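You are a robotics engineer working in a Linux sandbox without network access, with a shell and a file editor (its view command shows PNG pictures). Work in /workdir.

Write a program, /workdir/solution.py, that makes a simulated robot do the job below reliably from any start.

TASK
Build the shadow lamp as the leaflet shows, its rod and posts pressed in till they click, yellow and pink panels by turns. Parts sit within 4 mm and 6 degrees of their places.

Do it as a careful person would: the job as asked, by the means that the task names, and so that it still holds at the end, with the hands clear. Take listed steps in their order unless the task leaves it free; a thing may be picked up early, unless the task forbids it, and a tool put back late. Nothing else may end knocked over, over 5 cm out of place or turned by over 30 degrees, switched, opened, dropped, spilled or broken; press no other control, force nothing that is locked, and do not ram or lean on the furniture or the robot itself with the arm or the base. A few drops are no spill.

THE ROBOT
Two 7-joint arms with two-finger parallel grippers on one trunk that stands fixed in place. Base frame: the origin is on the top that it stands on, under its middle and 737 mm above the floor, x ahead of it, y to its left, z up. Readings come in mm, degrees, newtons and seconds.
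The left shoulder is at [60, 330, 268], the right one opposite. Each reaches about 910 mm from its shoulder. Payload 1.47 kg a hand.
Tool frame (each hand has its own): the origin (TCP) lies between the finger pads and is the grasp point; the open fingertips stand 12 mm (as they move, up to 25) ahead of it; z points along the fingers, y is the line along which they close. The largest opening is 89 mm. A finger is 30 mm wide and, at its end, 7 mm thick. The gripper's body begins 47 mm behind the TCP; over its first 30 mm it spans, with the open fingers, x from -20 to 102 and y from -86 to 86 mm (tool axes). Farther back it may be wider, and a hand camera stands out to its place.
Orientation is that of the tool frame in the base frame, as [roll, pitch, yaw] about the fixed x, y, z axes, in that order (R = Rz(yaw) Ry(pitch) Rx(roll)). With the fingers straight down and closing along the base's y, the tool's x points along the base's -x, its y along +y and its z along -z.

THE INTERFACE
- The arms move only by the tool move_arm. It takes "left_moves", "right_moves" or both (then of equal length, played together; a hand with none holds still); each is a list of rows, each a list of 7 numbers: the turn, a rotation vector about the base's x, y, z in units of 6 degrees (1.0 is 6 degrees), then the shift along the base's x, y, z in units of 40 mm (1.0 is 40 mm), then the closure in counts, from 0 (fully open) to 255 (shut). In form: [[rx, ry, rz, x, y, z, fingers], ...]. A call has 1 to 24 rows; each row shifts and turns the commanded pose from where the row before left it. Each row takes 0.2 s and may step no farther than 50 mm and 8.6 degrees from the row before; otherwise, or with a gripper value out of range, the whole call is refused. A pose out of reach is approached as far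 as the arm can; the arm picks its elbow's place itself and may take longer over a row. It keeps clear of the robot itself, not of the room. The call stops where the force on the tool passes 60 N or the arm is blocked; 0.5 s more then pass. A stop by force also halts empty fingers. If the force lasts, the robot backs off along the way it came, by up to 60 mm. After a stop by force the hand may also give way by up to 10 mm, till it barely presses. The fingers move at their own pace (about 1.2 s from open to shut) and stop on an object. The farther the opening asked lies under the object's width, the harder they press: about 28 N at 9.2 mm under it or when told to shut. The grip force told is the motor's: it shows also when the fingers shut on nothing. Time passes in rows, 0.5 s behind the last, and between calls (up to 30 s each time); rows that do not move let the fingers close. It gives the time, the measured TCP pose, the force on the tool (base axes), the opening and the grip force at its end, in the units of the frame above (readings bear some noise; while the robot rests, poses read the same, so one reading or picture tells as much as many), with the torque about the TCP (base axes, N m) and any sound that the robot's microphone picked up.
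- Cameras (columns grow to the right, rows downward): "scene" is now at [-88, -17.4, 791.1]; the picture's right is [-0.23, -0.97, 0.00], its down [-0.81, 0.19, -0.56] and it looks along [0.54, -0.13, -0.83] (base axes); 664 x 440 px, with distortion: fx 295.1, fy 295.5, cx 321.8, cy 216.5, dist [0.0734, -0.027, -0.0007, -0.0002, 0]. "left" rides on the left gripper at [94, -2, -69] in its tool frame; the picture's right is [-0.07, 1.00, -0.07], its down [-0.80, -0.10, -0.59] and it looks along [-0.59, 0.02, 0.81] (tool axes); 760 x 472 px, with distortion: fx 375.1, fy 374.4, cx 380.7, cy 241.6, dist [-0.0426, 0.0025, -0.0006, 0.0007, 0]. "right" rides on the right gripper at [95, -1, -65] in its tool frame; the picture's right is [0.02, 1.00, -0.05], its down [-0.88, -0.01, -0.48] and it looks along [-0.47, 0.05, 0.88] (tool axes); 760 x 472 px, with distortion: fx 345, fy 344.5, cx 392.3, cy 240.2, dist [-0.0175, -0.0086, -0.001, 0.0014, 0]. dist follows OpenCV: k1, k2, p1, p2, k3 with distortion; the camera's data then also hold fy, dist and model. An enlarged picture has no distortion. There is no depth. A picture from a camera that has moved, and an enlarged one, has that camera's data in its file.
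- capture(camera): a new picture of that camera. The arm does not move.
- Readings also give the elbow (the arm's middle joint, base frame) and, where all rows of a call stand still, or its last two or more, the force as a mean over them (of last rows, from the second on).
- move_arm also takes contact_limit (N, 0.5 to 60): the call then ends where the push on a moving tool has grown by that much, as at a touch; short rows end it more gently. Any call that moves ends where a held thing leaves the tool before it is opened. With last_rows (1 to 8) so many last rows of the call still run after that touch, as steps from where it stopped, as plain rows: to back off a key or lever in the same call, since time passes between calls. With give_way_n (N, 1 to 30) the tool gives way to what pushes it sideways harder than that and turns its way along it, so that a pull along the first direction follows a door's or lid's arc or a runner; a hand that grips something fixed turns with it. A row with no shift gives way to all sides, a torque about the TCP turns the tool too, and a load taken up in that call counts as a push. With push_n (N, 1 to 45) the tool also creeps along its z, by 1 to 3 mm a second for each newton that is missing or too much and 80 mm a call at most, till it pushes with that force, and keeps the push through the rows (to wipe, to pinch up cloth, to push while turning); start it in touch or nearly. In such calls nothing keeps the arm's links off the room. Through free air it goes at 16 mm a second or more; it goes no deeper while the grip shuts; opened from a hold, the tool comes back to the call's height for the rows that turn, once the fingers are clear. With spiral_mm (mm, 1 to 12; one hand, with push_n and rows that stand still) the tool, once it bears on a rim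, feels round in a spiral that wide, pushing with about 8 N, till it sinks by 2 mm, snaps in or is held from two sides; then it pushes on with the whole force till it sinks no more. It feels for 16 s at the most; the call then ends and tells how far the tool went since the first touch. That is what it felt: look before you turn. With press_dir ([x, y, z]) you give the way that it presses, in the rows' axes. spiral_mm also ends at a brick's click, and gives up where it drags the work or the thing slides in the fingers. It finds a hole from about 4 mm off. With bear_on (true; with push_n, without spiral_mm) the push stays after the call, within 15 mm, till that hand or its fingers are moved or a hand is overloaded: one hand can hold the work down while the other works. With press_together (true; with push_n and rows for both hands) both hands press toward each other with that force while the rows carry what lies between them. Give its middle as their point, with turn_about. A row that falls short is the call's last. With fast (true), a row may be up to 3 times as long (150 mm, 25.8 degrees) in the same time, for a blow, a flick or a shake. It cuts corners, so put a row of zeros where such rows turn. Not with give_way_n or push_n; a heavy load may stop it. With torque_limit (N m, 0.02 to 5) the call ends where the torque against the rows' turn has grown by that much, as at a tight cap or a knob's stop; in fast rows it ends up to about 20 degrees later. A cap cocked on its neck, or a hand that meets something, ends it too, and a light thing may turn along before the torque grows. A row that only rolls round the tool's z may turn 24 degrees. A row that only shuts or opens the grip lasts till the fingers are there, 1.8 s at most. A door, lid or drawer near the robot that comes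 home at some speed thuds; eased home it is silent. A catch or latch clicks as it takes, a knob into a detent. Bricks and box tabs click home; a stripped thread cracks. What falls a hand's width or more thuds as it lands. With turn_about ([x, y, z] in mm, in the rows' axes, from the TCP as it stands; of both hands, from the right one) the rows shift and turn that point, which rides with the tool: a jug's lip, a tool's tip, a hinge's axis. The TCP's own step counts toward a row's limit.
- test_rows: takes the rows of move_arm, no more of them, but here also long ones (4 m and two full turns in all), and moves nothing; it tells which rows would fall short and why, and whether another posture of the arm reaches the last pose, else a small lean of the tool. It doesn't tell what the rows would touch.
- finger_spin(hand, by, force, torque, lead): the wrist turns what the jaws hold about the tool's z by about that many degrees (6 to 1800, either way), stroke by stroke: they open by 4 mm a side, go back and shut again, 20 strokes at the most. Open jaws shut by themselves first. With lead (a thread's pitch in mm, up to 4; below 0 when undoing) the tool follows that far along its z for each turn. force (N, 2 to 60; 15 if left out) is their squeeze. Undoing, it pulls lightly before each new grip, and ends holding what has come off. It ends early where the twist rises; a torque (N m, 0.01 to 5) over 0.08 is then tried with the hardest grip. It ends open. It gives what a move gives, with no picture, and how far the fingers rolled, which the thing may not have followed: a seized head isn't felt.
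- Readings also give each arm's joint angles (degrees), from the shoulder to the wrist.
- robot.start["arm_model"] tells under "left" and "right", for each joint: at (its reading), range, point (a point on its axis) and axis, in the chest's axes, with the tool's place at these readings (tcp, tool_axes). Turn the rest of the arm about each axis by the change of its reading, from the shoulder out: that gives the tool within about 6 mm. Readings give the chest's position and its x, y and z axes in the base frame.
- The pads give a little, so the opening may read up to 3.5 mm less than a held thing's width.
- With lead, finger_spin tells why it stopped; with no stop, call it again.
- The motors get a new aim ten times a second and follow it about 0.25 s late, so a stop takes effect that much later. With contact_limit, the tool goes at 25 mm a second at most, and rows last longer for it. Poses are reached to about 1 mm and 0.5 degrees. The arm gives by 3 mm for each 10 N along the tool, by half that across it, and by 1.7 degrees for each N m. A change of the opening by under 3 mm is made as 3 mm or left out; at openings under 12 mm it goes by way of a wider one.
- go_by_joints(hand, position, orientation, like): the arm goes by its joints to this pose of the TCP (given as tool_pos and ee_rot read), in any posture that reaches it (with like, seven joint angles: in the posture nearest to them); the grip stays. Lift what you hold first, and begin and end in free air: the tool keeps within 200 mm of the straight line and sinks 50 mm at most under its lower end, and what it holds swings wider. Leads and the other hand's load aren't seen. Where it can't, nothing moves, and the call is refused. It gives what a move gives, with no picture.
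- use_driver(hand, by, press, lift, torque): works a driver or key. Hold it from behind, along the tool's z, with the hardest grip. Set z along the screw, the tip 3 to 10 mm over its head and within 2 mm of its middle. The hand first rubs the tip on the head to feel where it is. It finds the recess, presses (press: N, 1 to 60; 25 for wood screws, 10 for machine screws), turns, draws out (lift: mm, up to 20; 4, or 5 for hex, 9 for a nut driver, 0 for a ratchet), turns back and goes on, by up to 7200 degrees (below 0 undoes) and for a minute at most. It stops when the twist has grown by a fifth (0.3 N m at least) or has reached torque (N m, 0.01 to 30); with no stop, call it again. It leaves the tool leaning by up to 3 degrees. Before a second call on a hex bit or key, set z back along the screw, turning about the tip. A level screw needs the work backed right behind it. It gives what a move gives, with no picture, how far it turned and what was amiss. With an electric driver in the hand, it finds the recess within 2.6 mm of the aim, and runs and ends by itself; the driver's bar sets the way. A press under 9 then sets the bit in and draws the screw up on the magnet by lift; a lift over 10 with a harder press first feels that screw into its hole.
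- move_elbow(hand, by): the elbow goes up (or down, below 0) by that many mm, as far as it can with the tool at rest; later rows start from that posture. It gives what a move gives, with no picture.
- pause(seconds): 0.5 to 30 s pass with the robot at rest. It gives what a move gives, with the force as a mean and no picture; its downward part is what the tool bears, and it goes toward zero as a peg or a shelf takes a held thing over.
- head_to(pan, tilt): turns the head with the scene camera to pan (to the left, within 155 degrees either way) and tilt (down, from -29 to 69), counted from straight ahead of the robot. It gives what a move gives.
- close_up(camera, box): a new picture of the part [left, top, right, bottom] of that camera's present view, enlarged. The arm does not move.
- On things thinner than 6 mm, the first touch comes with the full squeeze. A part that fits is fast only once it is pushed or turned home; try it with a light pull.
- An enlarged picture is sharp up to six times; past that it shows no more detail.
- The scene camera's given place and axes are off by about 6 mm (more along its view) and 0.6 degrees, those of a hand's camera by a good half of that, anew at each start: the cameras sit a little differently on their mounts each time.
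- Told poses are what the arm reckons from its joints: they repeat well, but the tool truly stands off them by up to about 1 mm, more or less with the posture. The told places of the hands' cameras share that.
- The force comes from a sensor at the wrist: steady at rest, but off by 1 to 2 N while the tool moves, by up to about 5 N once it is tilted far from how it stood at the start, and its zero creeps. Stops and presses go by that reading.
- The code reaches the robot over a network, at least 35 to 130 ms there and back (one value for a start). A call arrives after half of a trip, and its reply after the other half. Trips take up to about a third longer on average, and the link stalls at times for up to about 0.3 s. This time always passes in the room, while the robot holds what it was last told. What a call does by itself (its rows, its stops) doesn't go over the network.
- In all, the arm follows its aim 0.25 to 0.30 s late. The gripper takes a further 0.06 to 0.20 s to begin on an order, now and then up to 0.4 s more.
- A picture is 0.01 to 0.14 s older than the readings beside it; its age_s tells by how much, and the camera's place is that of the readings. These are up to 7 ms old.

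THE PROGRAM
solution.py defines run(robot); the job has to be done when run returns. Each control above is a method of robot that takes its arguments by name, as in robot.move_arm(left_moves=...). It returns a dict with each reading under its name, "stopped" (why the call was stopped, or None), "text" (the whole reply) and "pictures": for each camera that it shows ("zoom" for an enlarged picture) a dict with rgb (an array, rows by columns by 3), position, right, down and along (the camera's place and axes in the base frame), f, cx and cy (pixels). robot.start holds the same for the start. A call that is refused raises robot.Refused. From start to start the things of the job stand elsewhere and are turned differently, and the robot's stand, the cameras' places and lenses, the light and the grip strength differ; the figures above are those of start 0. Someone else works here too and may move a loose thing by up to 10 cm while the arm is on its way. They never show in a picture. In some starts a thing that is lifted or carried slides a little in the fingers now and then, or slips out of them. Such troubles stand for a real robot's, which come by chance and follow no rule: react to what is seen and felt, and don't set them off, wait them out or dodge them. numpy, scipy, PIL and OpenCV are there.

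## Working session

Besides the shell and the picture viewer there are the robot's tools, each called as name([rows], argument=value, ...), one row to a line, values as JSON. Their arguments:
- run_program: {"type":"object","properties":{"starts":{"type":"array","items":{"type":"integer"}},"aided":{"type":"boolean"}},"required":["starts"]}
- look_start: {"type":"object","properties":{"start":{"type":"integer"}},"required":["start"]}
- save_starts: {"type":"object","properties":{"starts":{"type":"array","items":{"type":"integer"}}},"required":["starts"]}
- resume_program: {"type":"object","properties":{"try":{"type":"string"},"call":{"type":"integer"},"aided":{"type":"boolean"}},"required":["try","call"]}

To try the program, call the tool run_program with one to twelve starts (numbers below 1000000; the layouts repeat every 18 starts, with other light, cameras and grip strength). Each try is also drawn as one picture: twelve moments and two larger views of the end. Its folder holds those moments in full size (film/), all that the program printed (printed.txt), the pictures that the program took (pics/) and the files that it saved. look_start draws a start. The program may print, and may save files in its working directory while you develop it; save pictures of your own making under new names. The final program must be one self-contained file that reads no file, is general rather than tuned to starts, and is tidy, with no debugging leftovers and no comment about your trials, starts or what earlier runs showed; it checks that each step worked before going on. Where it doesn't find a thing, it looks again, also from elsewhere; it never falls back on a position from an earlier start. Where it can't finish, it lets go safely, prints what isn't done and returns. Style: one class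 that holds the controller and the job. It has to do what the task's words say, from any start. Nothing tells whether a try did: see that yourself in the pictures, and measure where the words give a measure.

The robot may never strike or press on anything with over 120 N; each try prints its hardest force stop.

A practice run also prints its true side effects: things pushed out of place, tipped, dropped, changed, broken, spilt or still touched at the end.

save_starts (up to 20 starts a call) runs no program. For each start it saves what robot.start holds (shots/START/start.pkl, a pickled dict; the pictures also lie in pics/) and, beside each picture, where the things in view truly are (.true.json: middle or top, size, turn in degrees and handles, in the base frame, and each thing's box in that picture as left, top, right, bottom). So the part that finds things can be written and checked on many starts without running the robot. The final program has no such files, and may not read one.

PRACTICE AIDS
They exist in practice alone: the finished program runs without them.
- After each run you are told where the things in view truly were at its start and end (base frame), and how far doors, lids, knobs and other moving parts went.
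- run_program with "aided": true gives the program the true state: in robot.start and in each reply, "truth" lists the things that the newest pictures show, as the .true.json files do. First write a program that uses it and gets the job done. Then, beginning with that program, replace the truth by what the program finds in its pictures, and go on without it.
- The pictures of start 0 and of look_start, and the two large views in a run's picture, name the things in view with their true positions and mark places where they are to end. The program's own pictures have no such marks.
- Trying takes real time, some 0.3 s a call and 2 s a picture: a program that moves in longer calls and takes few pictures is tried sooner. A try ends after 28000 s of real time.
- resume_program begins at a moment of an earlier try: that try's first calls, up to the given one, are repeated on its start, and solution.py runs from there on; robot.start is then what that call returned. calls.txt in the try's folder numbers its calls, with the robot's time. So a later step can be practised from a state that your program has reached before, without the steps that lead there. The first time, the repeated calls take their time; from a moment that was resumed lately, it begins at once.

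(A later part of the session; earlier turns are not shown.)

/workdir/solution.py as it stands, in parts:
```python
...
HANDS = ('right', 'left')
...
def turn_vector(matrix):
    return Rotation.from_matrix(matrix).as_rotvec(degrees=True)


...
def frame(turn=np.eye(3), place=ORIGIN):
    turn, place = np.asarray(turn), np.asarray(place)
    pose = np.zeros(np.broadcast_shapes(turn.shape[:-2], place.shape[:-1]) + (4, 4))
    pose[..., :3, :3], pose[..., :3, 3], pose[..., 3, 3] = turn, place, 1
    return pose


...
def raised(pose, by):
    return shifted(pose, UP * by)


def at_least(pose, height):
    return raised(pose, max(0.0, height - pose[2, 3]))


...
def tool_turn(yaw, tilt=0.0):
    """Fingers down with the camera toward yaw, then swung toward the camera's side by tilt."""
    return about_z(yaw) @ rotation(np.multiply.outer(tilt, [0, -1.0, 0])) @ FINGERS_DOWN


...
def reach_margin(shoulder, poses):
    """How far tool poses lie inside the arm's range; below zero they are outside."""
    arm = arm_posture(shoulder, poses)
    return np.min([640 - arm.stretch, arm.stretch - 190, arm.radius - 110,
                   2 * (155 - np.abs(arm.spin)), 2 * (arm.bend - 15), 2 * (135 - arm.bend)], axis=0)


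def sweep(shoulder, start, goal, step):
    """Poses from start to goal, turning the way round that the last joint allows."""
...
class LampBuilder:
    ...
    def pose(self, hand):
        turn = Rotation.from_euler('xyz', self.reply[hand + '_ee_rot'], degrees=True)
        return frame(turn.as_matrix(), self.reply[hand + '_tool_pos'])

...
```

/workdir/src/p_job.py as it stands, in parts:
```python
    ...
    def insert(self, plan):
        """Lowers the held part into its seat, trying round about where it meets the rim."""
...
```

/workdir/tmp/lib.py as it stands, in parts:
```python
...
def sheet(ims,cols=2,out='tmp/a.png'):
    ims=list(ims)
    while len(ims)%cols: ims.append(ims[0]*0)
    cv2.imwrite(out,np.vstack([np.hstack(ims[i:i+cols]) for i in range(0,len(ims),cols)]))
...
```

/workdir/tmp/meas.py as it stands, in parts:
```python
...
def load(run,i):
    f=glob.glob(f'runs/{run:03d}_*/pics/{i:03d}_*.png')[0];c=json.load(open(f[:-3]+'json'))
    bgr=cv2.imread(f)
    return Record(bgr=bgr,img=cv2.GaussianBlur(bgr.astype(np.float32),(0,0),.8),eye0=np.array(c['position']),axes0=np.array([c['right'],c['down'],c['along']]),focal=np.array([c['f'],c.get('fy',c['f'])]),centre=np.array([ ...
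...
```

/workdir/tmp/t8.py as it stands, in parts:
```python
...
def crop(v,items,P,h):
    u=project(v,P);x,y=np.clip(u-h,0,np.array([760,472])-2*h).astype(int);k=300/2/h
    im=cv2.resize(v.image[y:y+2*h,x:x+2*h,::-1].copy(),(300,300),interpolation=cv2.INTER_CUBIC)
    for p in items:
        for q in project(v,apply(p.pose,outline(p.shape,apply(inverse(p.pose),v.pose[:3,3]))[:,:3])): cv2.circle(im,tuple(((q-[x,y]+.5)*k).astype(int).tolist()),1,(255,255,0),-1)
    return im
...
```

```bash
cd /workdir && grep -v "    press" runs/012_start1/log.txt | cut -c1-170 | grep -n "" | awk -F: '$1<5 || /PLAN/ || /FAIL/' | cut -d: -f2- ; echo; sed -n '/PLAN yellow/,$p' runs/012_start1/log.txt | cut -c1-150 | head -90
```

```text
[23] cal right [411.9  28.    4.8] 0.9926 0.78 [-0.06, -0.45, 0.1, 0.9, 0.82, -5.4]
[43] cal left [411.6  28.    5.7] 0.9907 0.8 [0.19, -0.09, -0.07, -0.99, -2.56, 3.19]
[69] found roo65@193,-207 dru71@573,-12 rin72@471,-127 pin67@453,238 yel64@524,184 yel62@602,226 pin62@622,94 yel61@514,317 pin60@674,206 pos53@352,-251 pos53@292,-238 po
[69] PLAN rod [ 356.8 -114.2    5.4] left cost 2 tilt 0 spin -12>-13 gap 12.6,40.0 reach 116,117 0s t=108 real=109
[100] PLAN ring [ 470.5 -127.     5.6] left cost 10 tilt 30 spin -10>3 gap 23.8,15.8 reach 57,57 0s t=162 real=157
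[123] PLAN drum [572.5 -12.    4.8] left cost 2 tilt -0 spin -4>2 gap 22.5,13.0 reach 94,117 0s t=195 real=194
[143] PLAN post [ 346.8 -154.5    5.7] left cost 1 tilt 0 spin -8>-9 gap 35.1,15.4 reach 116,117 0s t=220 real=229
[181] PLAN post [ 394.1 -213.2    5.6] right cost 3 tilt 0 spin 3>5 gap 33.0,18.6 reach 114,116 0s t=264 real=293
[222] PLAN post [ 323.7 -311.9    4.9] right cost 2 tilt 0 spin 3>13 gap 23.4,13.7 reach 35,117 0s t=316 real=376
[269] PLAN post [ 352.3 -250.5    5.6] right cost 3 tilt 0 spin -53>-48 gap 18.3,18.7 reach 69,116 0s t=372 real=470
[309] PLAN post [ 329.7 -217.3    5.4] right cost 2 tilt -0 spin -1>-17 gap 23.3,13.6 reach 60,117 0s t=420 real=555
[348] PLAN post [ 292.  -238.4    5.5] left cost 3 tilt 0 spin -0>-4 gap 40.0,13.6 reach 89,117 0s t=467 real=634
[383] PLAN yellow panel [601.6 225.7   5.1] left cost 18 tilt 0 spin 58>38 gap 33.9,8.3 reach 116,117 1s t=512 real=711
[408] PLAN yellow panel [513.8 316.7   4.9] left cost 19 tilt 0 spin 61>-35 gap 40.0,8.4 reach 116,116 0s t=546 real=764
[434] PLAN yellow panel [524.4 183.9   5.2] left cost 19 tilt 0 spin 72>92 gap 40.0,8.3 reach 117,117 0s t=582 real=816
[468] PLAN pink panel [452.9 237.6   5.2] left cost 18 tilt 0 spin 64>24 gap 40.0,8.3 reach 117,116 1s t=625 real=891
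[535] FAIL it does not go in

[383] PLAN yellow panel [601.6 225.7   5.1] left cost 18 tilt 0 spin 58>38 gap 33.9,8.3 reach 116,117 1s t=512 real=711
[387]   at [575.6 249.5 192. ] err [-0.2 -0.3  0.   0.4  0.2  0.1] J [  9  12  -1 109   0  60  56] w 14.8
[388]   fit sight_part panel sup 0.70 n 87 strain 1.5 d [-0.  -0.1  1.  -0.1 -0.3 -0.1] est-true [ 0.2 -0.6 -1.3] tilt 0.3/0
[397]   at [399.3 -45.9 178.3] err [ 0.1  0.   0.1  0.1 -0.5  0.4] J [ 30  10  19 114  -4  57  42] w 3.6
[399]   fit sight_seat base sup 0.69 n 384 strain 0.4 d [-0.   0.   0.1 -0.5 -0.1 -0.1] 
[399]   fit sight_seat panel sup 0.74 n 127 strain 1.0 d [-0.2 -0.1 -0.  -0.  -0.2 -0.1] est-true [-0.5 -0.3 -1.2] tilt 0.1/0
[405]     insert [ 0.3  0.1 -0.4] F [-0.2  0.4  2.6] w 3.6
[408]   fit is_seated panel sup 0.80 n 34 strain 0.7 d [-0.2  0.  -0.1 -0.  -0.3 -0.5] est-true [-0.3  0.2 -1.7] tilt 0.2/0
[408] PLAN yellow panel [513.8 316.7   4.9] left cost 19 tilt 0 spin 61>-35 gap 40.0,8.4 reach 116,116 0s t=546 real=764
[410]   at [543.7 298.8 191.9] err [ 0.2  0.1 -0.2 -0.2 -0.4 -0.1] J [  6   5  -3 117   0  58  64] w 14.8
[411]   fit sight_part panel sup 0.74 n 147 strain 0.8 d [-0.  -0.1  0.1 -0.5 -0.   0. ] est-true [-0.9 -0.3 -1.4] tilt 0.2/0
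[423]   at [480.4  55.1 179.1] err [-0.3 -0.1 -0.3 -0.9 -0.8  0.5] J [ 22   9  12 114  -2  57 -34] w 3.6
[425]   fit sight_seat base sup 0.68 n 378 strain 0.7 d [ 0.   0.  -0.1  0.5 -0.4  0.2] 
[425]   fit sight_seat panel sup 0.74 n 126 strain 1.8 d [-0.   0.4 -0.5  0.3 -0.  -0. ] est-true [-0.1  0.4 -2.4] tilt 0.4/0
[431]     insert [ 0.3  0.3 -0.9] F [-0.1 -0.1  1.5] w 3.6
[434]   fit is_seated panel sup 0.74 n 38 strain 0.8 d [-0.7  1.2 -0.3 -0.  -0.  -0.6] est-true [-0.2  0.3 -1.6] tilt 1.4/1
[434] PLAN yellow panel [524.4 183.9   5.2] left cost 19 tilt 0 spin 72>92 gap 40.0,8.3 reach 117,117 0s t=582 real=816
[438]   at [496.  204.3 192.1] err [-0.2 -0.3  0.  -0.3  0.   0.1] J [ 12  -1   4 124   0  57  70] w 14.8
[439]   fit sight_part panel sup 0.76 n 147 strain 1.0 d [-0.  -0.1  0.3 -0.1 -0.1 -0.1] est-true [ 0.1 -1.2 -1.2] tilt 0.1/0
[450]   at [353.   74.8 179.4] err [ 0.2  0.2 -0.3 -0.3 -0.  -0.3] J [ 25 -12  16 138   4  54  90] w 3.6
[452]   fit sight_seat base sup 0.64 n 332 strain 2.3 d [ 0.   0.  -0.1 -0.3  0.2  0.7] 
[452]   fit sight_seat panel sup 0.73 n 111 strain 2.0 d [-0.1  1.1  0.2 -0.  -0.3  0.1] est-true [-0.7 -0.3  4.3] tilt 1.4/0
[458]   ev stopped in row 3 (left hand): the force on the tool changed by as much as was asked; the commanded pose now li | None
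[458]     insert [ 0.3  2.  17.1] F [0.5 0.  0.2] w 3.6
[459]     insert [ 0.3  2.  17.5] F [ 0.5 -0.2  0. ] w 3.6
[465]   ev stopped in row 6 (left hand): the force on the tool changed by as much as was asked; the commanded pose now li | None
[465]     insert [2.4 0.6 3.9] F [0.5 0.  0.6] w 3.6
[468]   fit is_seated panel sup 0.78 n 38 strain 0.7 d [ 0.2 -0.3  0.4  0.2 -0.1 -0.4] est-true [ 0.8  1.  -0.8] tilt 0.4/0
[468] PLAN pink panel [452.9 237.6   5.2] left cost 18 tilt 0 spin 64>24 gap 40.0,8.3 reach 117,116 1s t=625 real=891
[470]   at [480.2 215.4 192.1] err [-0.2  0.   0.2 -0.2  0.2 -0.6] J [ 13  -4   2 128   0  56  66] w 14.8
[471]   fit sight_part panel sup 0.74 n 147 strain 1.3 d [-0.1 -0.1 -0.   0.1 -0.2  0. ] est-true [-0.1 -0.6 -1.1] tilt 0.1/0
[479]   at [422.4 101.7 179.6] err [ 0.5  0.1 -0.2 -0.4  1.1 -0.1] J [ 23  -5   9 130   0  54  23] w 3.6
[481]   fit sight_seat base sup 0.63 n 237 strain 1.0 d [-0.  -0.   0.3 -0.1 -0.3  0.3] 
[481]   fit sight_seat panel sup 0.70 n 104 strain 3.1 d [-0.2  1.6  0.3  0.3 -0.4  0.3] est-true [ 1.4  0.1 12.7] tilt 1.8/1
[485]   ev stopped in row 3 (left hand): the force on the tool changed by as much as was asked; the commanded pose now li | None
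[485]     insert [-0.3  0.3 13.4] F [0.3 0.6 0.6] w 4.1
[486]     insert [-0.5  0.6 16.4] F [ 0.5  0.5 -0.3] w 4.1
[490]   ev stopped in row 3 (left hand): the force on the tool changed by as much as was asked; the commanded pose now li | None
[490]     insert [ 1.2 -0.3 13.6] F [0.3 0.8 0.5] w 4.1
[491]     insert [ 1.  -0.6 17.1] F [0.7 0.8 0.2] w 4.1
[495]   ev stopped in row 3 (left hand): the force on the tool changed by as much as was asked; the commanded pose now li | None
[495]     insert [-1.2  0.  13.3] F [0.4 0.6 0.8] w 4.1
[496]     insert [-1.1 -0.5 17.7] F [ 0.6  0.4 -0.4] w 4.1
[502]   ev stopped in row 3 (left hand): the force on the tool changed by as much as was asked; the commanded pose now li | None
[502]     insert [ 0.8  0.9 13.7] F [0.4 0.4 0.6] w 4.1
[503]     insert [ 0.4  1.6 17.1] F [ 0.3  1.2 -0.1] w 4.1
[509]   ev stopped in row 3 (left hand): the force on the tool changed by as much as was asked; the commanded pose now li | None
[509]     insert [ 0.5 -1.8 13.9] F [0.2 0.4 0.6] w 4.1
[510]     insert [ 0.6 -2.  17. ] F [ 0.5  0.5 -0.4] w 4.1
[516]   ev stopped in row 3 (left hand): the force on the tool changed by as much as was asked; the commanded pose now li | None
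[516]     insert [ 3.1  0.3 13.3] F [0.5 0.6 0.4] w 4.1
[517]     insert [ 3.4 -0.  17.2] F [ 0.1  0.6 -0.4] w 4.1
[521]   ev stopped in row 3 (left hand): the force on the tool changed by as much as was asked; the commanded pose now li | None
[521]     insert [-2.2  0.1 13.9] F [0.3 0.5 0.6] w 4.1
[522]     insert [-2.4 -0.4 16.7] F [ 0.2  0.6 -0.2] w 4.1
[528]   ev stopped in row 3 (left hand): the force on the tool changed by as much as was asked; the commanded pose now li | None
[528]     insert [-0.9  2.4 13.6] F [0.1 0.7 0.5] w 4.1
[529]     insert [ 0.4  1.9 16.7] F [ 0.3  0.8 -0.3] w 4.1
[534]   ev stopped in row 3 (left hand): the force on the tool changed by as much as was asked; the commanded pose now li | None
[534]     insert [-0.8 -2.4 13.8] F [0.2 0.1 0.6] w 4.1
[535]     insert [ 0.7 -2.3 16.8] F [ 0.3  0.4 -0.1] w 4.1
[535] FAIL it does not go in
[535] Traceback (most recent call last):
  File "solution.py", line 1293, in run
    b=_G.b=Dev(r);b.info={};b.run()
                            ~~~~~^^
  File "solution.py", line 1205, in run
    self.assemble()
    ~~~~~~~~~~~~~^^
  File "solution.py", line 1199, in assemble
    self.place(plan)
    ~~~~~~~~~~^^^^^^
  File "solution.py", line 1285, in place
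    try: return super().place(p)
                ~~~~~~~~~~~~~^^^
  File "solution.py", line 1156, in place
    self.insert(plan)
    ~~~~~~~~~~~^^^^^^
  File "solution.py", line 1121, in insert
    self.require(False, 'it does not go in')
    ~~~~~~~~~~~~^^^^^^^^^^^^^^^^^^^^^^^^^^^^
  File "solution.py", line 1270, in require
    super().require(c,t)
    ~~~~~~~~~~~~~~~^^^^^
  File "solution.py", line 766, in require
    raise RuntimeError(trouble)
RuntimeError: it does not go in
```

```bash
cd /workdir && ls runs/012_start1 | head -40; sed -n '468,486p' runs/012_start1/calls.txt | cut -c1-260; ls runs/012_start1/pics | tail -12; grep "fit sight_seat" runs/012_start1/log.txt | grep -v base | cut -c1-150
```

```text
calls.txt
film
film.png
log.pkl
log.txt
marks.pkl
pics
printed.txt
solution.py
state100.pkl
state123.pkl
state143.pkl
state181.pkl
state222.pkl
state269.pkl
state309.pkl
state348.pkl
state383.pkl
state408.pkl
state434.pkl
state468.pkl
state69.pkl
468 625.2 s close_up
469 627.0 s move_arm
470 629.8 s move_arm
471 629.9 s close_up
472 630.8 s move_arm
473 631.9 s move_arm
474 633.7 s move_arm
475 634.8 s move_arm
476 636.2 s move_arm
477 637.5 s move_arm
478 643.0 s move_arm
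479 643.9 s move_arm
480 644.0 s capture
481 644.1 s close_up
482 645.5 s move_arm
483 646.5 s move_arm
484 647.8 s move_arm
485 649.1 s move_arm
486 649.9 s move_arm
497_left.json
497_left.png
498_zoom.json
498_zoom.png
515_zoom.json
515_zoom.png
518_zoom.json
518_zoom.png
527_left.json
527_left.png
528_zoom.json
528_zoom.png
[91]   fit sight_seat rod sup 0.60 n 90 strain 1.7 d [-0.1 -0.5  0.  -0.2 -0.5 -0.2] est-true [ 0.4  1.  -1. ] tilt 0.6/0
[113]   fit sight_seat ring sup 0.76 n 140 strain 2.5 d [-0.   0.5 -0.  -0.6 -0.1 -0.4] est-true [ 0.   0.4 -0.5] tilt 0.6/1
[138]   fit sight_seat drum sup 0.69 n 211 strain 1.2 d [-0.2  0.1  0.  -0.1 -0.1 -0.2] est-true [-0.3  0.1 -2.9] tilt 0.3/0
[155]   fit sight_seat post sup 0.70 n 124 strain 1.1 d [-0.2 -0.1 -0.  -0.2 -0.2 -0.1] est-true [ 0.  -0.1 -0.7] tilt 0.3/0
[196]   fit sight_seat post sup 0.71 n 130 strain 2.1 d [ 0.   0.1 -0.  -0.3  0.1 -0.6] est-true [-0.3 -0.6 -0.6] tilt 0.1/0
[241]   fit sight_seat post sup 0.67 n 124 strain 3.2 d [-0.1 -0.2  0.  -0.6 -0.2 -0.7] est-true [-0.5 -1.2 -0.8] tilt 0.3/1
[284]   fit sight_seat post sup 0.71 n 131 strain 0.9 d [-0.2 -0.3 -0.  -0.   0.2 -0. ] est-true [ 0.1 -0.8 -1. ] tilt 0.5/0
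[322]   fit sight_seat post sup 0.72 n 130 strain 2.1 d [ 0.1  0.6  0.  -0.4  0.3 -0.4] est-true [-1.  -0.4 -0.7] tilt 0.6/0
[364]   fit sight_seat post sup 0.70 n 132 strain 0.7 d [ 0.1 -0.  -0.  -0.1  0.  -0.1] est-true [ 0.2 -0.3 -1.1] tilt 0.4/0
[399]   fit sight_seat panel sup 0.74 n 127 strain 1.0 d [-0.2 -0.1 -0.  -0.  -0.2 -0.1] est-true [-0.5 -0.3 -1.2] tilt 0.1/0
[425]   fit sight_seat panel sup 0.74 n 126 strain 1.8 d [-0.   0.4 -0.5  0.3 -0.  -0. ] est-true [-0.1  0.4 -2.4] tilt 0.4/0
[452]   fit sight_seat panel sup 0.73 n 111 strain 2.0 d [-0.1  1.1  0.2 -0.  -0.3  0.1] est-true [-0.7 -0.3  4.3] tilt 1.4/0
[481]   fit sight_seat panel sup 0.70 n 104 strain 3.1 d [-0.2  1.6  0.3  0.3 -0.4  0.3] est-true [ 1.4  0.1 12.7] tilt 1.8/1
```

```bash
cd /workdir && cat tmp/sheet.py; cat tmp/lib.py; cat tmp/mk.sh; sed -n '304,312p' runs/012_start0/calls.txt | cut -c1-260
```

```text
import cv2,glob,numpy as np,sys,os
# sheet.py run[_start] cols width ids...
a=sys.argv[1].split('_')
run=glob.glob(f'runs/{int(a[0]):03d}_start'+(a[1] if len(a)>1 else '*'))[0];cols=int(sys.argv[2]);W=int(sys.argv[3]);H=W*472//760
allf=sorted(glob.glob(run+'/pics/*.png'),key=lambda f:int(os.path.basename(f).split('_')[0]))
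fs=[];out='tmp/a.png'
for a in sys.argv[4:]:
    if a.startswith('tmp/'): out=a;continue
    if not a[0].isdigit(): fs+=sorted(glob.glob(run+'/'+a));continue
    lo,hi=(a.split('-')*2)[:2] if '-' in a else (a,a)
    fs+=[f for f in allf if int(lo)<=int(os.path.basename(f).split('_')[0])<=int(hi)]
ims=[]
import pickle
M=pickle.load(open(run+'/marks.pkl','rb'))['marks'] if os.path.exists(run+'/marks.pkl') and not os.environ.get('RAW') else {}
for f in fs:
    i=cv2.imread(f);k=min(W/i.shape[1],H/i.shape[0]);i=cv2.resize(i,None,fx=k,fy=k,interpolation=cv2.INTER_AREA)
    for j,m in enumerate(M.get(int(os.path.basename(f).split('_')[0]),[]) if '/pics/' in f else []):
        for x in m: cv2.circle(i,tuple(int(((c+.5)*k-.5)*16) for c in x),10,[(255,255,0),(0,255,0),(255,0,255)][j%3],-1,cv2.LINE_AA,4)
    o=np.zeros((H,W,3),np.uint8);o[:i.shape[0],:i.shape[1]]=i[:H,:W]
    cv2.putText(o,os.path.basename(f)[:-4],(5,18),0,.6,(255,255,0),2);ims.append(o)
while len(ims)%cols: ims.append(np.zeros((H,W,3),np.uint8))
cv2.imwrite(out,np.vstack([np.hstack(ims[i:i+cols]) for i in range(0,len(ims),cols)]))
print(len(fs))
import glob,json,pickle,time,sys,os
os.environ['OPENBLAS_NUM_THREADS']='1'
_s=''.join(open(f).read() for f in sorted(glob.glob('/workdir/src/[a-y]_*.py')));open('/workdir/tmp/all.py','w').write(_s);exec(compile(_s,'/workdir/tmp/all.py','exec'))
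np.set_printoptions(suppress=True,precision=2,linewidth=170)
def draw(view,items,k=1,others=()):
    im=cv2.resize(view.image[...,::-1].copy(),None,fx=2,fy=2)
    for shape,pose,*c in items:
        P=apply(pose,outline(shape,apply(inverse(pose),view.pose[:3,3]))[:,:3]);P=P[in_sight(view,P,others)]
        for x in project(view,P): cv2.circle(im,(int((x[0]*2+.5)*16),int((x[1]*2+.5)*16)),20,c[0] if c else (255,255,0),-1,cv2.LINE_AA,4)
    return cv2.resize(im,(int(760*k),int(472*k)),interpolation=cv2.INTER_AREA)
def sheet(ims,cols=2,out='tmp/a.png'):
    ims=list(ims)
    while len(ims)%cols: ims.append(ims[0]*0)
    cv2.imwrite(out,np.vstack([np.hstack(ims[i:i+cols]) for i in range(0,len(ims),cols)]))
def truth(start): return json.load(open(f'shots/{start%18}/pics/000_scene.true.json'))['things']
def data(st):
    return pickle.load(open(sorted(glob.glob(f'runs/*_start{st}/log.pkl'))[-1],'rb'))
def offline(st):
    L=data(st);b=LampBuilder(Record(start=pickle.load(open(f'shots/{st%18}/start.pkl','rb'))))
    b.size=L['size'];b.board=L['board'];b.shapes={k:scaled(s,b.size) for k,s in SHAPES.items()};b.base=Record(kind='base',shape=b.shapes['base'],pose=L['base'])
    return b,L['V']
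#!/bin/bash
# mk.sh            -> dev build ; mk.sh final ; mk.sh RUNDIR CALL -> resume build
cd /workdir
cat src/[a-y]_*.py > solution.py
if [ "$1" != final ]; then cat tmp/dev.py >> solution.py; fi
if [ -n "$2" ]; then python -c "
import base64;print('_CALL=$2;_STATE=',base64.b85encode(open('runs/$1/state$2.pkl','rb').read()))" >> solution.py; fi
python -m py_compile solution.py && echo built
304 411.7 s move_arm
305 412.5 s move_arm
306 414.0 s move_arm
307 415.6 s move_arm
308 418.1 s go_by_joints
309 420.2 s move_arm
310 421.0 s move_arm
```

```bash
cd /workdir && cat > tmp/pics.py <<'E'
import glob,os
def picmap(run):
    fs=[f for f in sorted(glob.glob(run+'/pics/*.png'),key=lambda f:int(os.path.basename(f).split('_')[0])) if not os.path.basename(f).startswith('000')]
    ns=[int(l.split()[0]) for l in open(run+'/calls.txt') if l.split()[0].isdigit() and l.split()[-1] in('capture','close_up')]
    return dict(zip(ns[::-1],fs[::-1]))
E
python - <<'E'
s=open('/workdir/tmp/sheet.py').read()
s=s.replace("allf=sorted(","sys.path.insert(0,'/workdir/tmp');from pics import picmap\nPM=picmap(run);NO={f:n for n,f in PM.items()}\nallf=sorted(")
s=s.replace("fs+=[f for f in allf if int(lo)<=int(os.path.basename(f).split('_')[0])<=int(hi)]","fs+=[f for f in allf if int(lo)<=NO.get(f,0)<=int(hi)]")
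s=s.replace("M.get(int(os.path.basename(f).split('_')[0]),[])","M.get(NO.get(f,0),[])")
s=s.replace("cv2.putText(o,os.path.basename(f)[:-4]","cv2.putText(o,str(NO.get(f,os.path.basename(f)[:-4]))")
open('/workdir/tmp/sheet.py','w').write(s)
E
python tmp/sheet.py 12_1 2 760 424-425 480-481
```

```text
4
```

View /workdir/tmp/a.png

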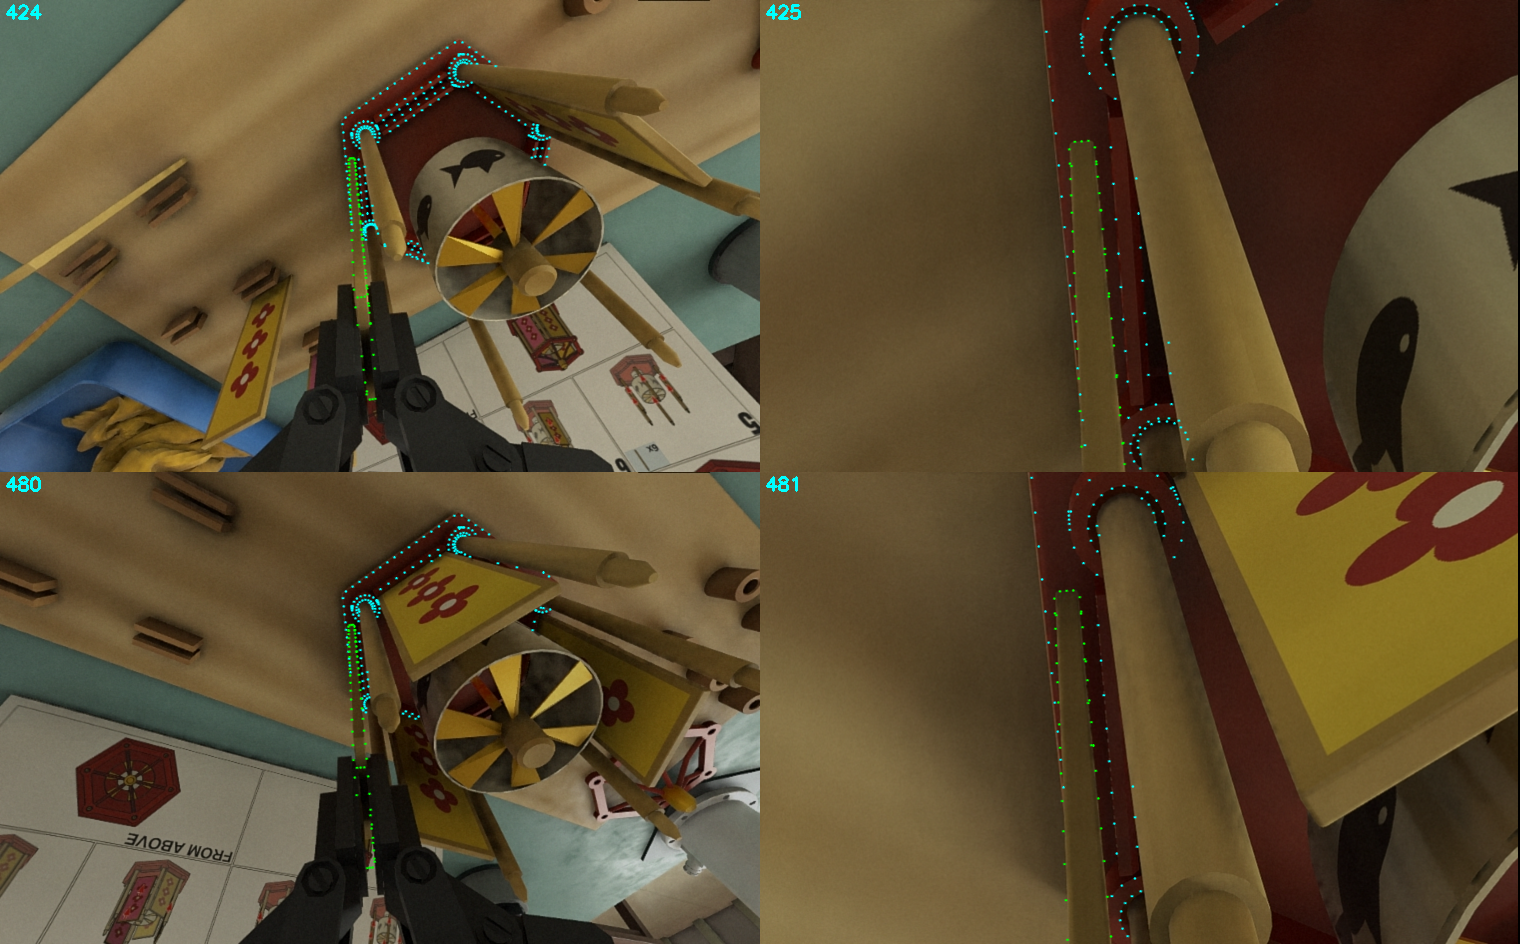

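```bash
cd /workdir && cat > tmp/crop.py <<'E'
import sys,cv2,numpy as np,glob,pickle
sys.path.insert(0,'tmp');from pics import picmap
# crop.py run_start x0 y0 x1 y1 scale ids
a=sys.argv[1].split('_');run=glob.glob(f'runs/{int(a[0]):03d}_start'+a[1])[0];PM=picmap(run)
x0,y0,x1,y1,k=map(int,sys.argv[2:7]);ims=[]
for n in sys.argv[7:]:
    i=cv2.imread(PM[int(n)])[y0:y1,x0:x1];i=cv2.resize(i,None,fx=k,fy=k,interpolation=cv2.INTER_CUBIC);i=np.uint8(np.clip(i*1.5,0,255));cv2.putText(i,n,(5,18),0,.6,(255,255,0),2);ims.append(i)
cv2.imwrite('tmp/a.png',np.hstack(ims))
E
python tmp/crop.py 12_1 325 250 415 472 3 90 154 195 424 451 480
```

```text
(no output)
```

View /workdir/tmp/a.png

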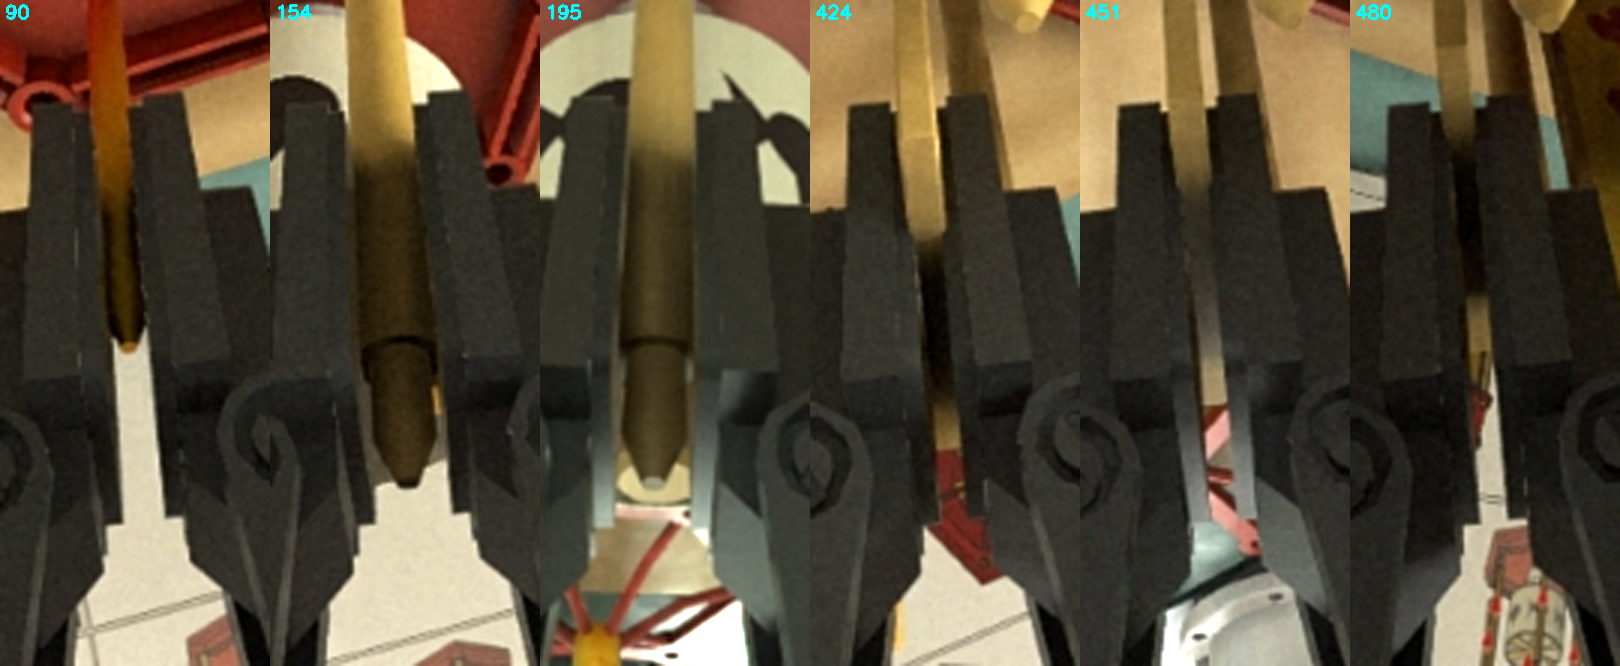

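```bash
cd /workdir && cat src/[a-y]_*.py > solution.py && cat >> solution.py <<'E'


def run(robot):
    b=LampBuilder.__new__(LampBuilder);b.robot=robot;b.reply=robot.start
    b.shoulder={'left':np.array([60,330,268.]),'right':np.array([60,-330,268.])};b.closure={'left':201,'right':201}
    np.set_printoptions(suppress=True,precision=0)
    print({k:v for k,v in robot.start.items() if 'joint' in k or 'elbow' in k or 'tool_pos' in k})
    def test(hand,*goals,full=False):
        path=[b.pose(hand)]
        for g in goals: path+=list(sweep(b.shoulder[hand],path[-1],g,46))
        path=np.array(path);path=path[np.unique(np.linspace(0,len(path)-1,24).round().astype(int))]
        turns = turn_vector(path[1:, :3, :3] @ np.swapaxes(path[:-1, :3, :3], 1, 2))
        rows=[[*map(float,t/6),*map(float,d/40),201] for t,d in zip(turns,np.diff(path[:,:3,3],axis=0))]
        o=robot.test_rows(**{hand+'_moves':rows})
        if full: print({k:v for k,v in o.items() if k not in('pictures','text')})
        return o['text']
    print(test('left',raised(b.pose('left'),140-b.pose('left')[2,3]),full=True))
    seen={}
    for hand in HANDS:
      for tilt in (-30,0,30):
        out=[]
        for yaw in range(0,360,30):
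            g=frame(tool_turn(yaw,tilt),[193.5,-245.8,141])
            t=test(hand,at_least(g,330),g)
            import re
            key=re.sub(r'[-\d.]+','#',t)[:200];seen.setdefault(key,(len(seen),t))
            out.append(f'{yaw}:{seen[key][0]}({reach_margin(b.shoulder[hand],g):.0f})')
        print(hand,tilt,' '.join(out))
    for k,(i,t) in seen.items(): print(i,t[:330])
E
```

```text
(no output)
```

resume_program(try="012_start0", call=308)

```text
start 0: the program ran to its end; ended at 424 s after 73 calls; force stops 0; side effects: none; picture: runs/013_start0/film.png
truly, at the start (base frame, mm): white light ring middle [448.0, -225.0, 14.0], turned 96.0 degrees; shadow drum middle [547.0, -206.0, 46.0], turned 70.0 degrees; yellow lamp panel middle [672.0, -26.0, 71.0], turned -172.0 degrees; pink lamp panel middle [673.0, 36.0, 71.0], turned 180.0 degrees; yellow lamp panel middle [786.0, -111.0, 71.0], turned -165.0 degrees; pink lamp panel middle [763.0, 39.0, 71.0], turned -175.0 degrees; yellow lamp panel middle [688.0, -115.0, 71.0], turned 1.0 degrees; pink lamp panel middle [776.0, -32.0, 71.0], turned 7.0 degrees; lamp roof middle [238.0, -66.0, 31.0], turned 112.0 degrees; brass pivot rod middle [373.0, -126.0, 63.0], turned 97.0 degrees; bamboo post middle [193.0, -246.0, 81.0], turned 77.0 degrees; bamboo post middle [270.0, -229.0, 81.0], turned 36.0 degrees; bamboo post middle [317.0, -240.0, 81.0], turned 126.0 degrees; bamboo post middle [183.0, -186.0, 81.0], turned 152.0 degrees; bamboo post middle [284.0, -177.0, 81.0], turned 93.0 degrees; bamboo post middle [314.0, -179.0, 81.0], turned -37.0 degrees
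truly, at the end (base frame, mm): white light ring middle [493.0, -55.0, 37.0], turned 104.0 degrees; shadow drum middle [494.0, -55.0, 106.0], turned 86.0 degrees; yellow lamp panel middle [672.0, -26.0, 71.0], turned -172.0 degrees; pink lamp panel middle [673.0, 36.0, 71.0], turned 180.0 degrees; yellow lamp panel middle [786.0, -111.0, 71.0], turned -165.0 degrees; pink lamp panel middle [763.0, 39.0, 71.0], turned -175.0 degrees; yellow lamp panel middle [688.0, -115.0, 71.0], turned 1.0 degrees; pink lamp panel middle [776.0, -32.0, 71.0], turned 7.0 degrees; lamp roof middle [238.0, -66.0, 31.0], turned 112.0 degrees; brass pivot rod middle [493.0, -55.0, 74.0], turned 108.0 degrees; bamboo post middle [193.0, -246.0, 81.0], turned 77.0 degrees; bamboo post middle [522.0, 13.0, 93.0], turned 66.0 degrees; bamboo post middle [449.0, 4.0, 93.0], turned 141.0 degrees; bamboo post middle [183.0, -186.0, 81.0], turned 152.0 degrees; bamboo post middle [537.0, -115.0, 94.0], turned 78.0 degrees; bamboo post middle [566.0, -47.0, 93.0], turned -37.0 degrees
does with the tool turned by [-11.0, 11.0, 0.0] degrees about the base axes)
31 left hand would fall short: row 19, 20, 21 (row 19: the arm would meet the other arm; short by 15.0 mm and 0.0 degrees; no clear posture reaches the last pose from here; it does with the tool turned by [8.0, 13.0, 0.0] degrees about the base axes)
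32 left hand would fall short: row 20, 21, 22, 23 (row 20: the arm would meet the other arm; short by 9.0 mm and 0.0 degrees; no clear posture reaches the last pose from here; it does with the tool turned by [0.0, 15.0, 0.0] degrees about the base axes)
33 left hand would fall short: row 15, 16, 17, 18, 19 (row 15: the arm would meet the other arm; short by 20.0 mm and 0.0 degrees; no clear posture reaches the last pose from here; it does with the tool turned by [-30.0, 0.0, 0.0] degrees about the base axes)
34 left hand would fall short: row 14, 15, 16, 17, 18 (row 14: the arm would meet the other arm; short by 32.0 mm and 0.0 degrees; no clear posture reaches the last pose from here)
35 left hand would fall short: row 9, 10, 11, 12, 13, 14, 15, 16, 17, 18, 19, 20, 21, 22, 23 (row 9: the arm is stretched; short by 1.0 mm and 3.0 degrees; no clear posture reaches the last pose from here)
36 left hand would fall short: row 7, 8, 9, 10, 11, 12, 13, 14, 15, 16, 17, 18, 19, 20, 21, 22, 23 (row 7: the arm is stretched; short by 1.0 mm and 5.0 degrees; no clear posture reaches the last pose from here; it does with the tool turned by [-21.0, 18.0, 11.0] degrees about the base axes)
37 left hand would fall short: row 8, 9, 10, 11, 12, 13, 14, 15, 16, 17, 18, 19, 20, 21, 22, 23 (row 8: the arm is stretched; short by 1.0 mm and 7.0 degrees; no clear posture reaches the last pose from here; it does with the tool turned by [-13.0, -7.0, 0.0] degrees about the base axes)
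38 left hand would fall short: row 11, 12, 13, 14, 15, 16, 17, 18, 19, 20, 23 (row 11: the arm is stretched; short by 2.0 mm and 3.0 degrees; no clear posture reaches the last pose from here; it does with the tool turned by [-11.0, 7.0, 8.0] degrees about the base axes)
39 left hand would fall short: row 19 (row 19: the arm would meet the other arm; short by 38.0 mm and 0.0 degrees; no clear posture reaches the last pose from here; it does with the tool turned by [-13.0, 5.0, 5.0] degrees about the base axes)
40 left hand would fall short: row 9, 10, 11, 12 (row 9: the arm would meet the other arm; short by 8.0 mm and 0.0 degrees; another posture of the arm reaches the last pose)
```

```bash
cd /workdir && head -8 runs/013_start0/printed.txt | cut -c1-700; sed -n '9,40p' runs/013_start0/printed.txt | sed -E 's/hand would fall short: row [0-9, ]+//; s/degrees about the base axes//; s/reaches the last pose//' | cut -c1-150
```

```text
{'left_tool_pos': [193.6, -245.9, 350.2], 'left_joint angles': [75.4, 25.9, 2.2, 62.3, -0.8, 91.8, 8.6], 'left_elbow': [101.9, 160.1, 508.9], 'right_tool_pos': [305.1, -444.7, 400.0], 'right_joint angles': [-24.5, -37.6, -0.2, 121.3, -0.2, 96.3, 0.1], 'right_elbow': [-64.9, -273.0, 532.2]}
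{'stopped': None, 'left hand would fall short': 'row 3, 4, 5 (row 3: the arm would meet the other arm; short by 34.0 mm and 0.0 degrees; no clear posture reaches the last pose from here; it does with the tool turned by [-14.0, 6.0, 0.0] degrees about the base axes)'}
left hand would fall short: row 3, 4, 5 (row 3: the arm would meet the other arm; short by 34.0 mm and 0.0 degrees; no clear posture reaches the last pose from here; it does with the tool turned by [-14.0, 6.0, 0.0] degrees about the base axes)
right -30 0:0(48) 30:0(59) 60:1(51) 90:2(24) 120:3(-16) 150:3(-63) 180:1(-100) 210:4(-141) 240:5(-109) 270:6(-70) 300:7(-23) 330:8(19)
right 0 0:9(-45) 30:10(-45) 60:11(-45) 90:12(-45) 120:1(-45) 150:1(-45) 180:1(-45) 210:13(-46) 240:11(-45) 270:9(-45) 300:9(-45) 330:9(-45)
right 30 0:14(-100) 30:9(-141) 60:15(-109) 90:6(-70) 120:16(-23) 150:17(18) 180:18(-15) 210:18(-48) 240:19(-19) 270:20(13) 300:11(-16) 330:14(-63)
left -30 0:21(73) 30:21(116) 60:21(79) 90:22(-5) 120:23(8) 150:23(88) 180:24(120) 210:25(65) 240:26(11) 270:27(-18) 300:28(-16) 330:29(17)
left 0 0:30(111) 30:30(96) 60:31(36) 90:32(-24) 120:31(-16) 150:32(44) 180:33(104) 210:31(111) 240:31(111) 270:32(111) 300:31(111) 330:30(111)
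left 30 0:34(115) 30:25(65) 60:35(11) 90:36(-29) 120:37(-22) 150:38(17) 180:30(72) 210:39(116) 240:21(85) 270:40(60) 300:32(62) 330:33(89)
0 right (row 10: the arm would meet the other arm; short by 17.0 mm and 0.0 degrees; another posture of the arm )
1 right (row 10: the arm would meet the other arm; short by 16.0 mm and 6.0 degrees; no clear posture  from here; it does with the tool turned by [6.0
2 right (row 9: the arm would meet the other arm; short by 13.0 mm and 7.0 degrees; no clear posture  from here; it does with the tool turned by [0.0,
3 right (row 9: the arm would meet the other arm; short by 22.0 mm and 14.0 degrees; another posture of the arm )
4 right (row 18: the arm would meet the other arm; short by 9.0 mm and 9.0 degrees; no clear posture  from here)
5 right (row 18: the arm would meet the robot's body; short by 27.0 mm and 0.0 degrees; no clear posture  from here; it does with the tool turned by [
6 right (row 13: the arm would meet the other arm; short by 5.0 mm and 0.0 degrees; no clear posture  from here; it does with the tool turned by [-11.
7 right (row 9: the arm would meet the other arm; short by 7.0 mm and 0.0 degrees; another posture of the arm )
8 right (row 8: the arm would meet the other arm; short by 28.0 mm and 0.0 degrees; no clear posture  from here; it does with the tool turned by [7.0,
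9 right (row 4: the arm would meet the other arm; short by 10.0 mm and 1.0 degrees; no clear posture  from here; it does with the tool turned by [-30.
10 right (row 5: the arm would meet the other arm; short by 34.0 mm and 8.0 degrees; no clear posture  from here; it does with the tool turned by [26.
11 right (row 7: the arm would meet the other arm; short by 11.0 mm and 4.0 degrees; no clear posture  from here; it does with the tool turned by [15.
12 right (row 9: the arm would meet the other arm; short by 8.0 mm and 4.0 degrees; no clear posture  from here; it does with the tool turned by [0.0,
13 right (row 14: the arm would meet the other arm; short by 16.0 mm and 16.0 degrees; no clear posture  from here)
14 right (row 4: the arm would meet the other arm; short by 9.0 mm and 1.0 degrees; no clear posture  from here; it does with the tool turned by [-18.
15 right (row 19: the arm would meet the robot's body; short by 30.0 mm and 0.0 degrees; no clear posture  from here; it does with the tool turned by 
16 right (row 20: the arm would meet the other arm; short by 7.0 mm and 0.0 degrees; another posture of the arm )
17 right (row 21: the arm would meet the other arm; short by 8.0 mm and 0.0 degrees; no clear posture  from here; it does with the tool turned by [-3.
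18 right (row 22: the arm would meet the other arm; short by 50.0 mm and 0.0 degrees; no clear posture  from here; it does with the tool turned by [0.
19 right (row 9: the arm would meet the other arm; short by 7.0 mm and 3.0 degrees; another posture of the arm )
20 right (row 6: the arm would meet the other arm; short by 20.0 mm and 6.0 degrees; another posture of the arm )
21 every row is in reach
22 left (row 21: the arm would meet the other arm; short by 7.0 mm and 0.0 degrees; another posture of the arm )
23 left (row 12: the arm would meet the other arm; short by 2.0 mm and 14.0 degrees; no clear posture  from here; it does with the tool turned by [-6.
24 left (row 13: the arm would meet the other arm; short by 1.0 mm and 3.0 degrees; no clear posture  from here; it does with the tool turned by [-18.
25 left (row 9: the arm would meet the other arm; short by 1.0 mm and 6.0 degrees; no clear posture  from here)
26 left (row 6: the arm is stretched; short by 1.0 mm and 5.0 degrees; no clear posture  from here)
27 left (row 3: the arm is stretched; short by 1.0 mm and 3.0 degrees; no clear posture  from here; it does with the tool turned by [-15.0, 0.0, 0.0] 
28 left (row 3: the arm is stretched; short by 3.0 mm and 6.0 degrees; no clear posture  from here; it does with the tool turned by [-13.0, -7.0, 0.0]
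29 left (row 6: the arm is stretched; short by 2.0 mm and 4.0 degrees; another posture of the arm )
30 left (row 13: the arm would meet the other arm; short by 35.0 mm and 0.0 degrees; no clear posture  from here; it does with the tool turned by [-11
```

```bash
cd /workdir && python - <<'E'
import pickle,numpy as np
np.set_printoptions(suppress=True,precision=2)
s=pickle.load(open('shots/0/start.pkl','rb'))
m=s['arm_model']['right']
for k,v in m.items(): print(k,np.array(v).round(2).tolist())
for i in range(18):
    s=pickle.load(open(f'shots/{i}/start.pkl','rb'));print(i,s['left_tool_pos'],s['right_tool_pos'],end=' | ')
E
ls runs/012_start1/film; python tmp/sheet.py 12_1 2 800 'film/*1[01]*' 'film/*end*'
```

```text
at [30.05, 33.15, -41.35, 81.67, 22.13, 73.41, 167.01]
range [[-175.0, 175.0], [-116.0, 118.0], [-175.0, 175.0], [-3.0, 181.0], [-175.0, 175.0], [-95.0, 178.0], [-175.0, 175.0]]
point [[60.0, -330.0, 0.0], [60.0, -330.0, 0.0], [198.7, -249.8, 245.3], [244.6, -263.3, 223.8], [591.1, -313.0, 195.0], [591.1, -313.0, 195.0], [665.2, -330.0, 98.1]]
axis [[0.0, 0.0, 1.0], [-0.5, 0.87, 0.0], [0.47, 0.27, 0.84], [0.1, 0.93, -0.36], [0.93, -0.21, -0.28], [0.22, 0.97, -0.0], [0.0, -0.0, -1.0]]
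00_0s.png
01_22s.png
02_58s.png
03_82s.png
04_133s.png
05_167s.png
06_232s.png
07_289s.png
08_400s.png
09_493s.png
10_646s.png
11_701s.png
2Traceback (most recent call last):
  File "<stdin>", line 5, in <module>
numpy._core._exceptions._UFuncOutputCastingError: Cannot cast ufunc 'multiply' output from dtype('float64') to dtype('bool') with casting rule 'same_kind'
```

View /workdir/tmp/a.png

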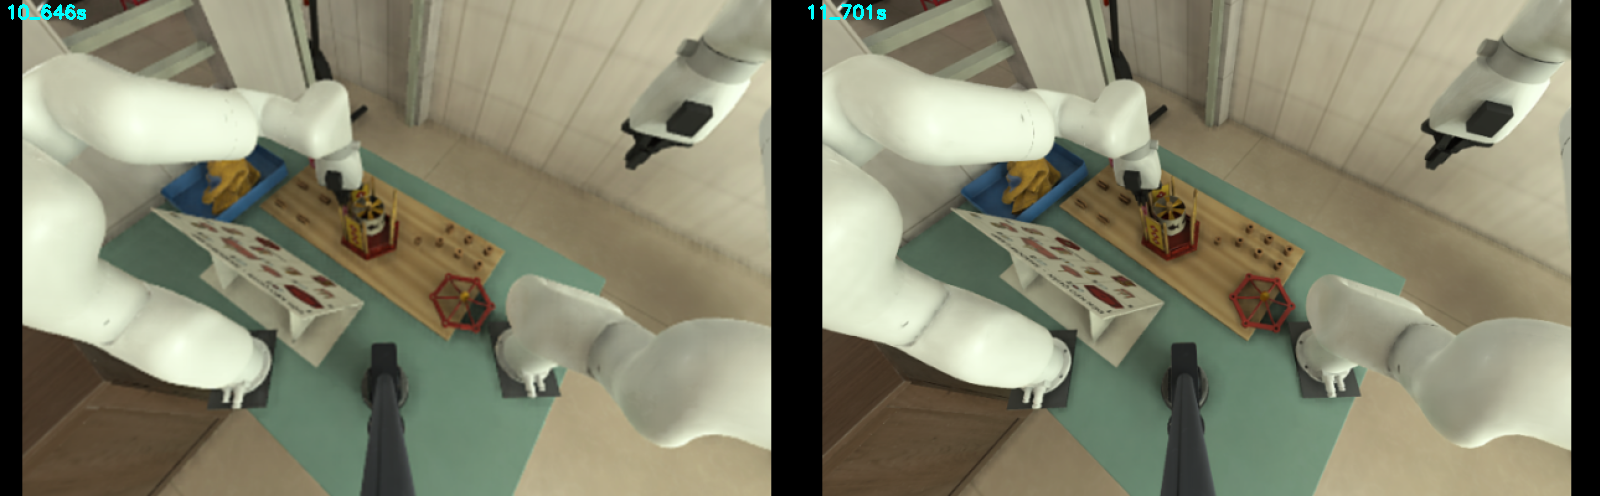

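```bash
cd /workdir && python - <<'E'
import pickle,numpy as np
s=pickle.load(open('shots/0/start.pkl','rb'))
m=s['arm_model']['right']
for k,v in list(m.items())[4:]: print(k,v)
print({(tuple(np.round(s['left_tool_pos'],-1)),tuple(np.round(s['right_tool_pos'],-1))) for i in range(18) for s in [pickle.load(open(f'shots/{i}/start.pkl','rb'))]}.__len__())
E
```

```text
slides [False, False, False, False, False, False, False]
tcp [665.3, -330.1, -51.7]
tool_axes [[-1.0, -0.0008, -0.0006], [-0.0008, 1.0, -0.0004], [0.0006, -0.0004, -1.0]]
18
```

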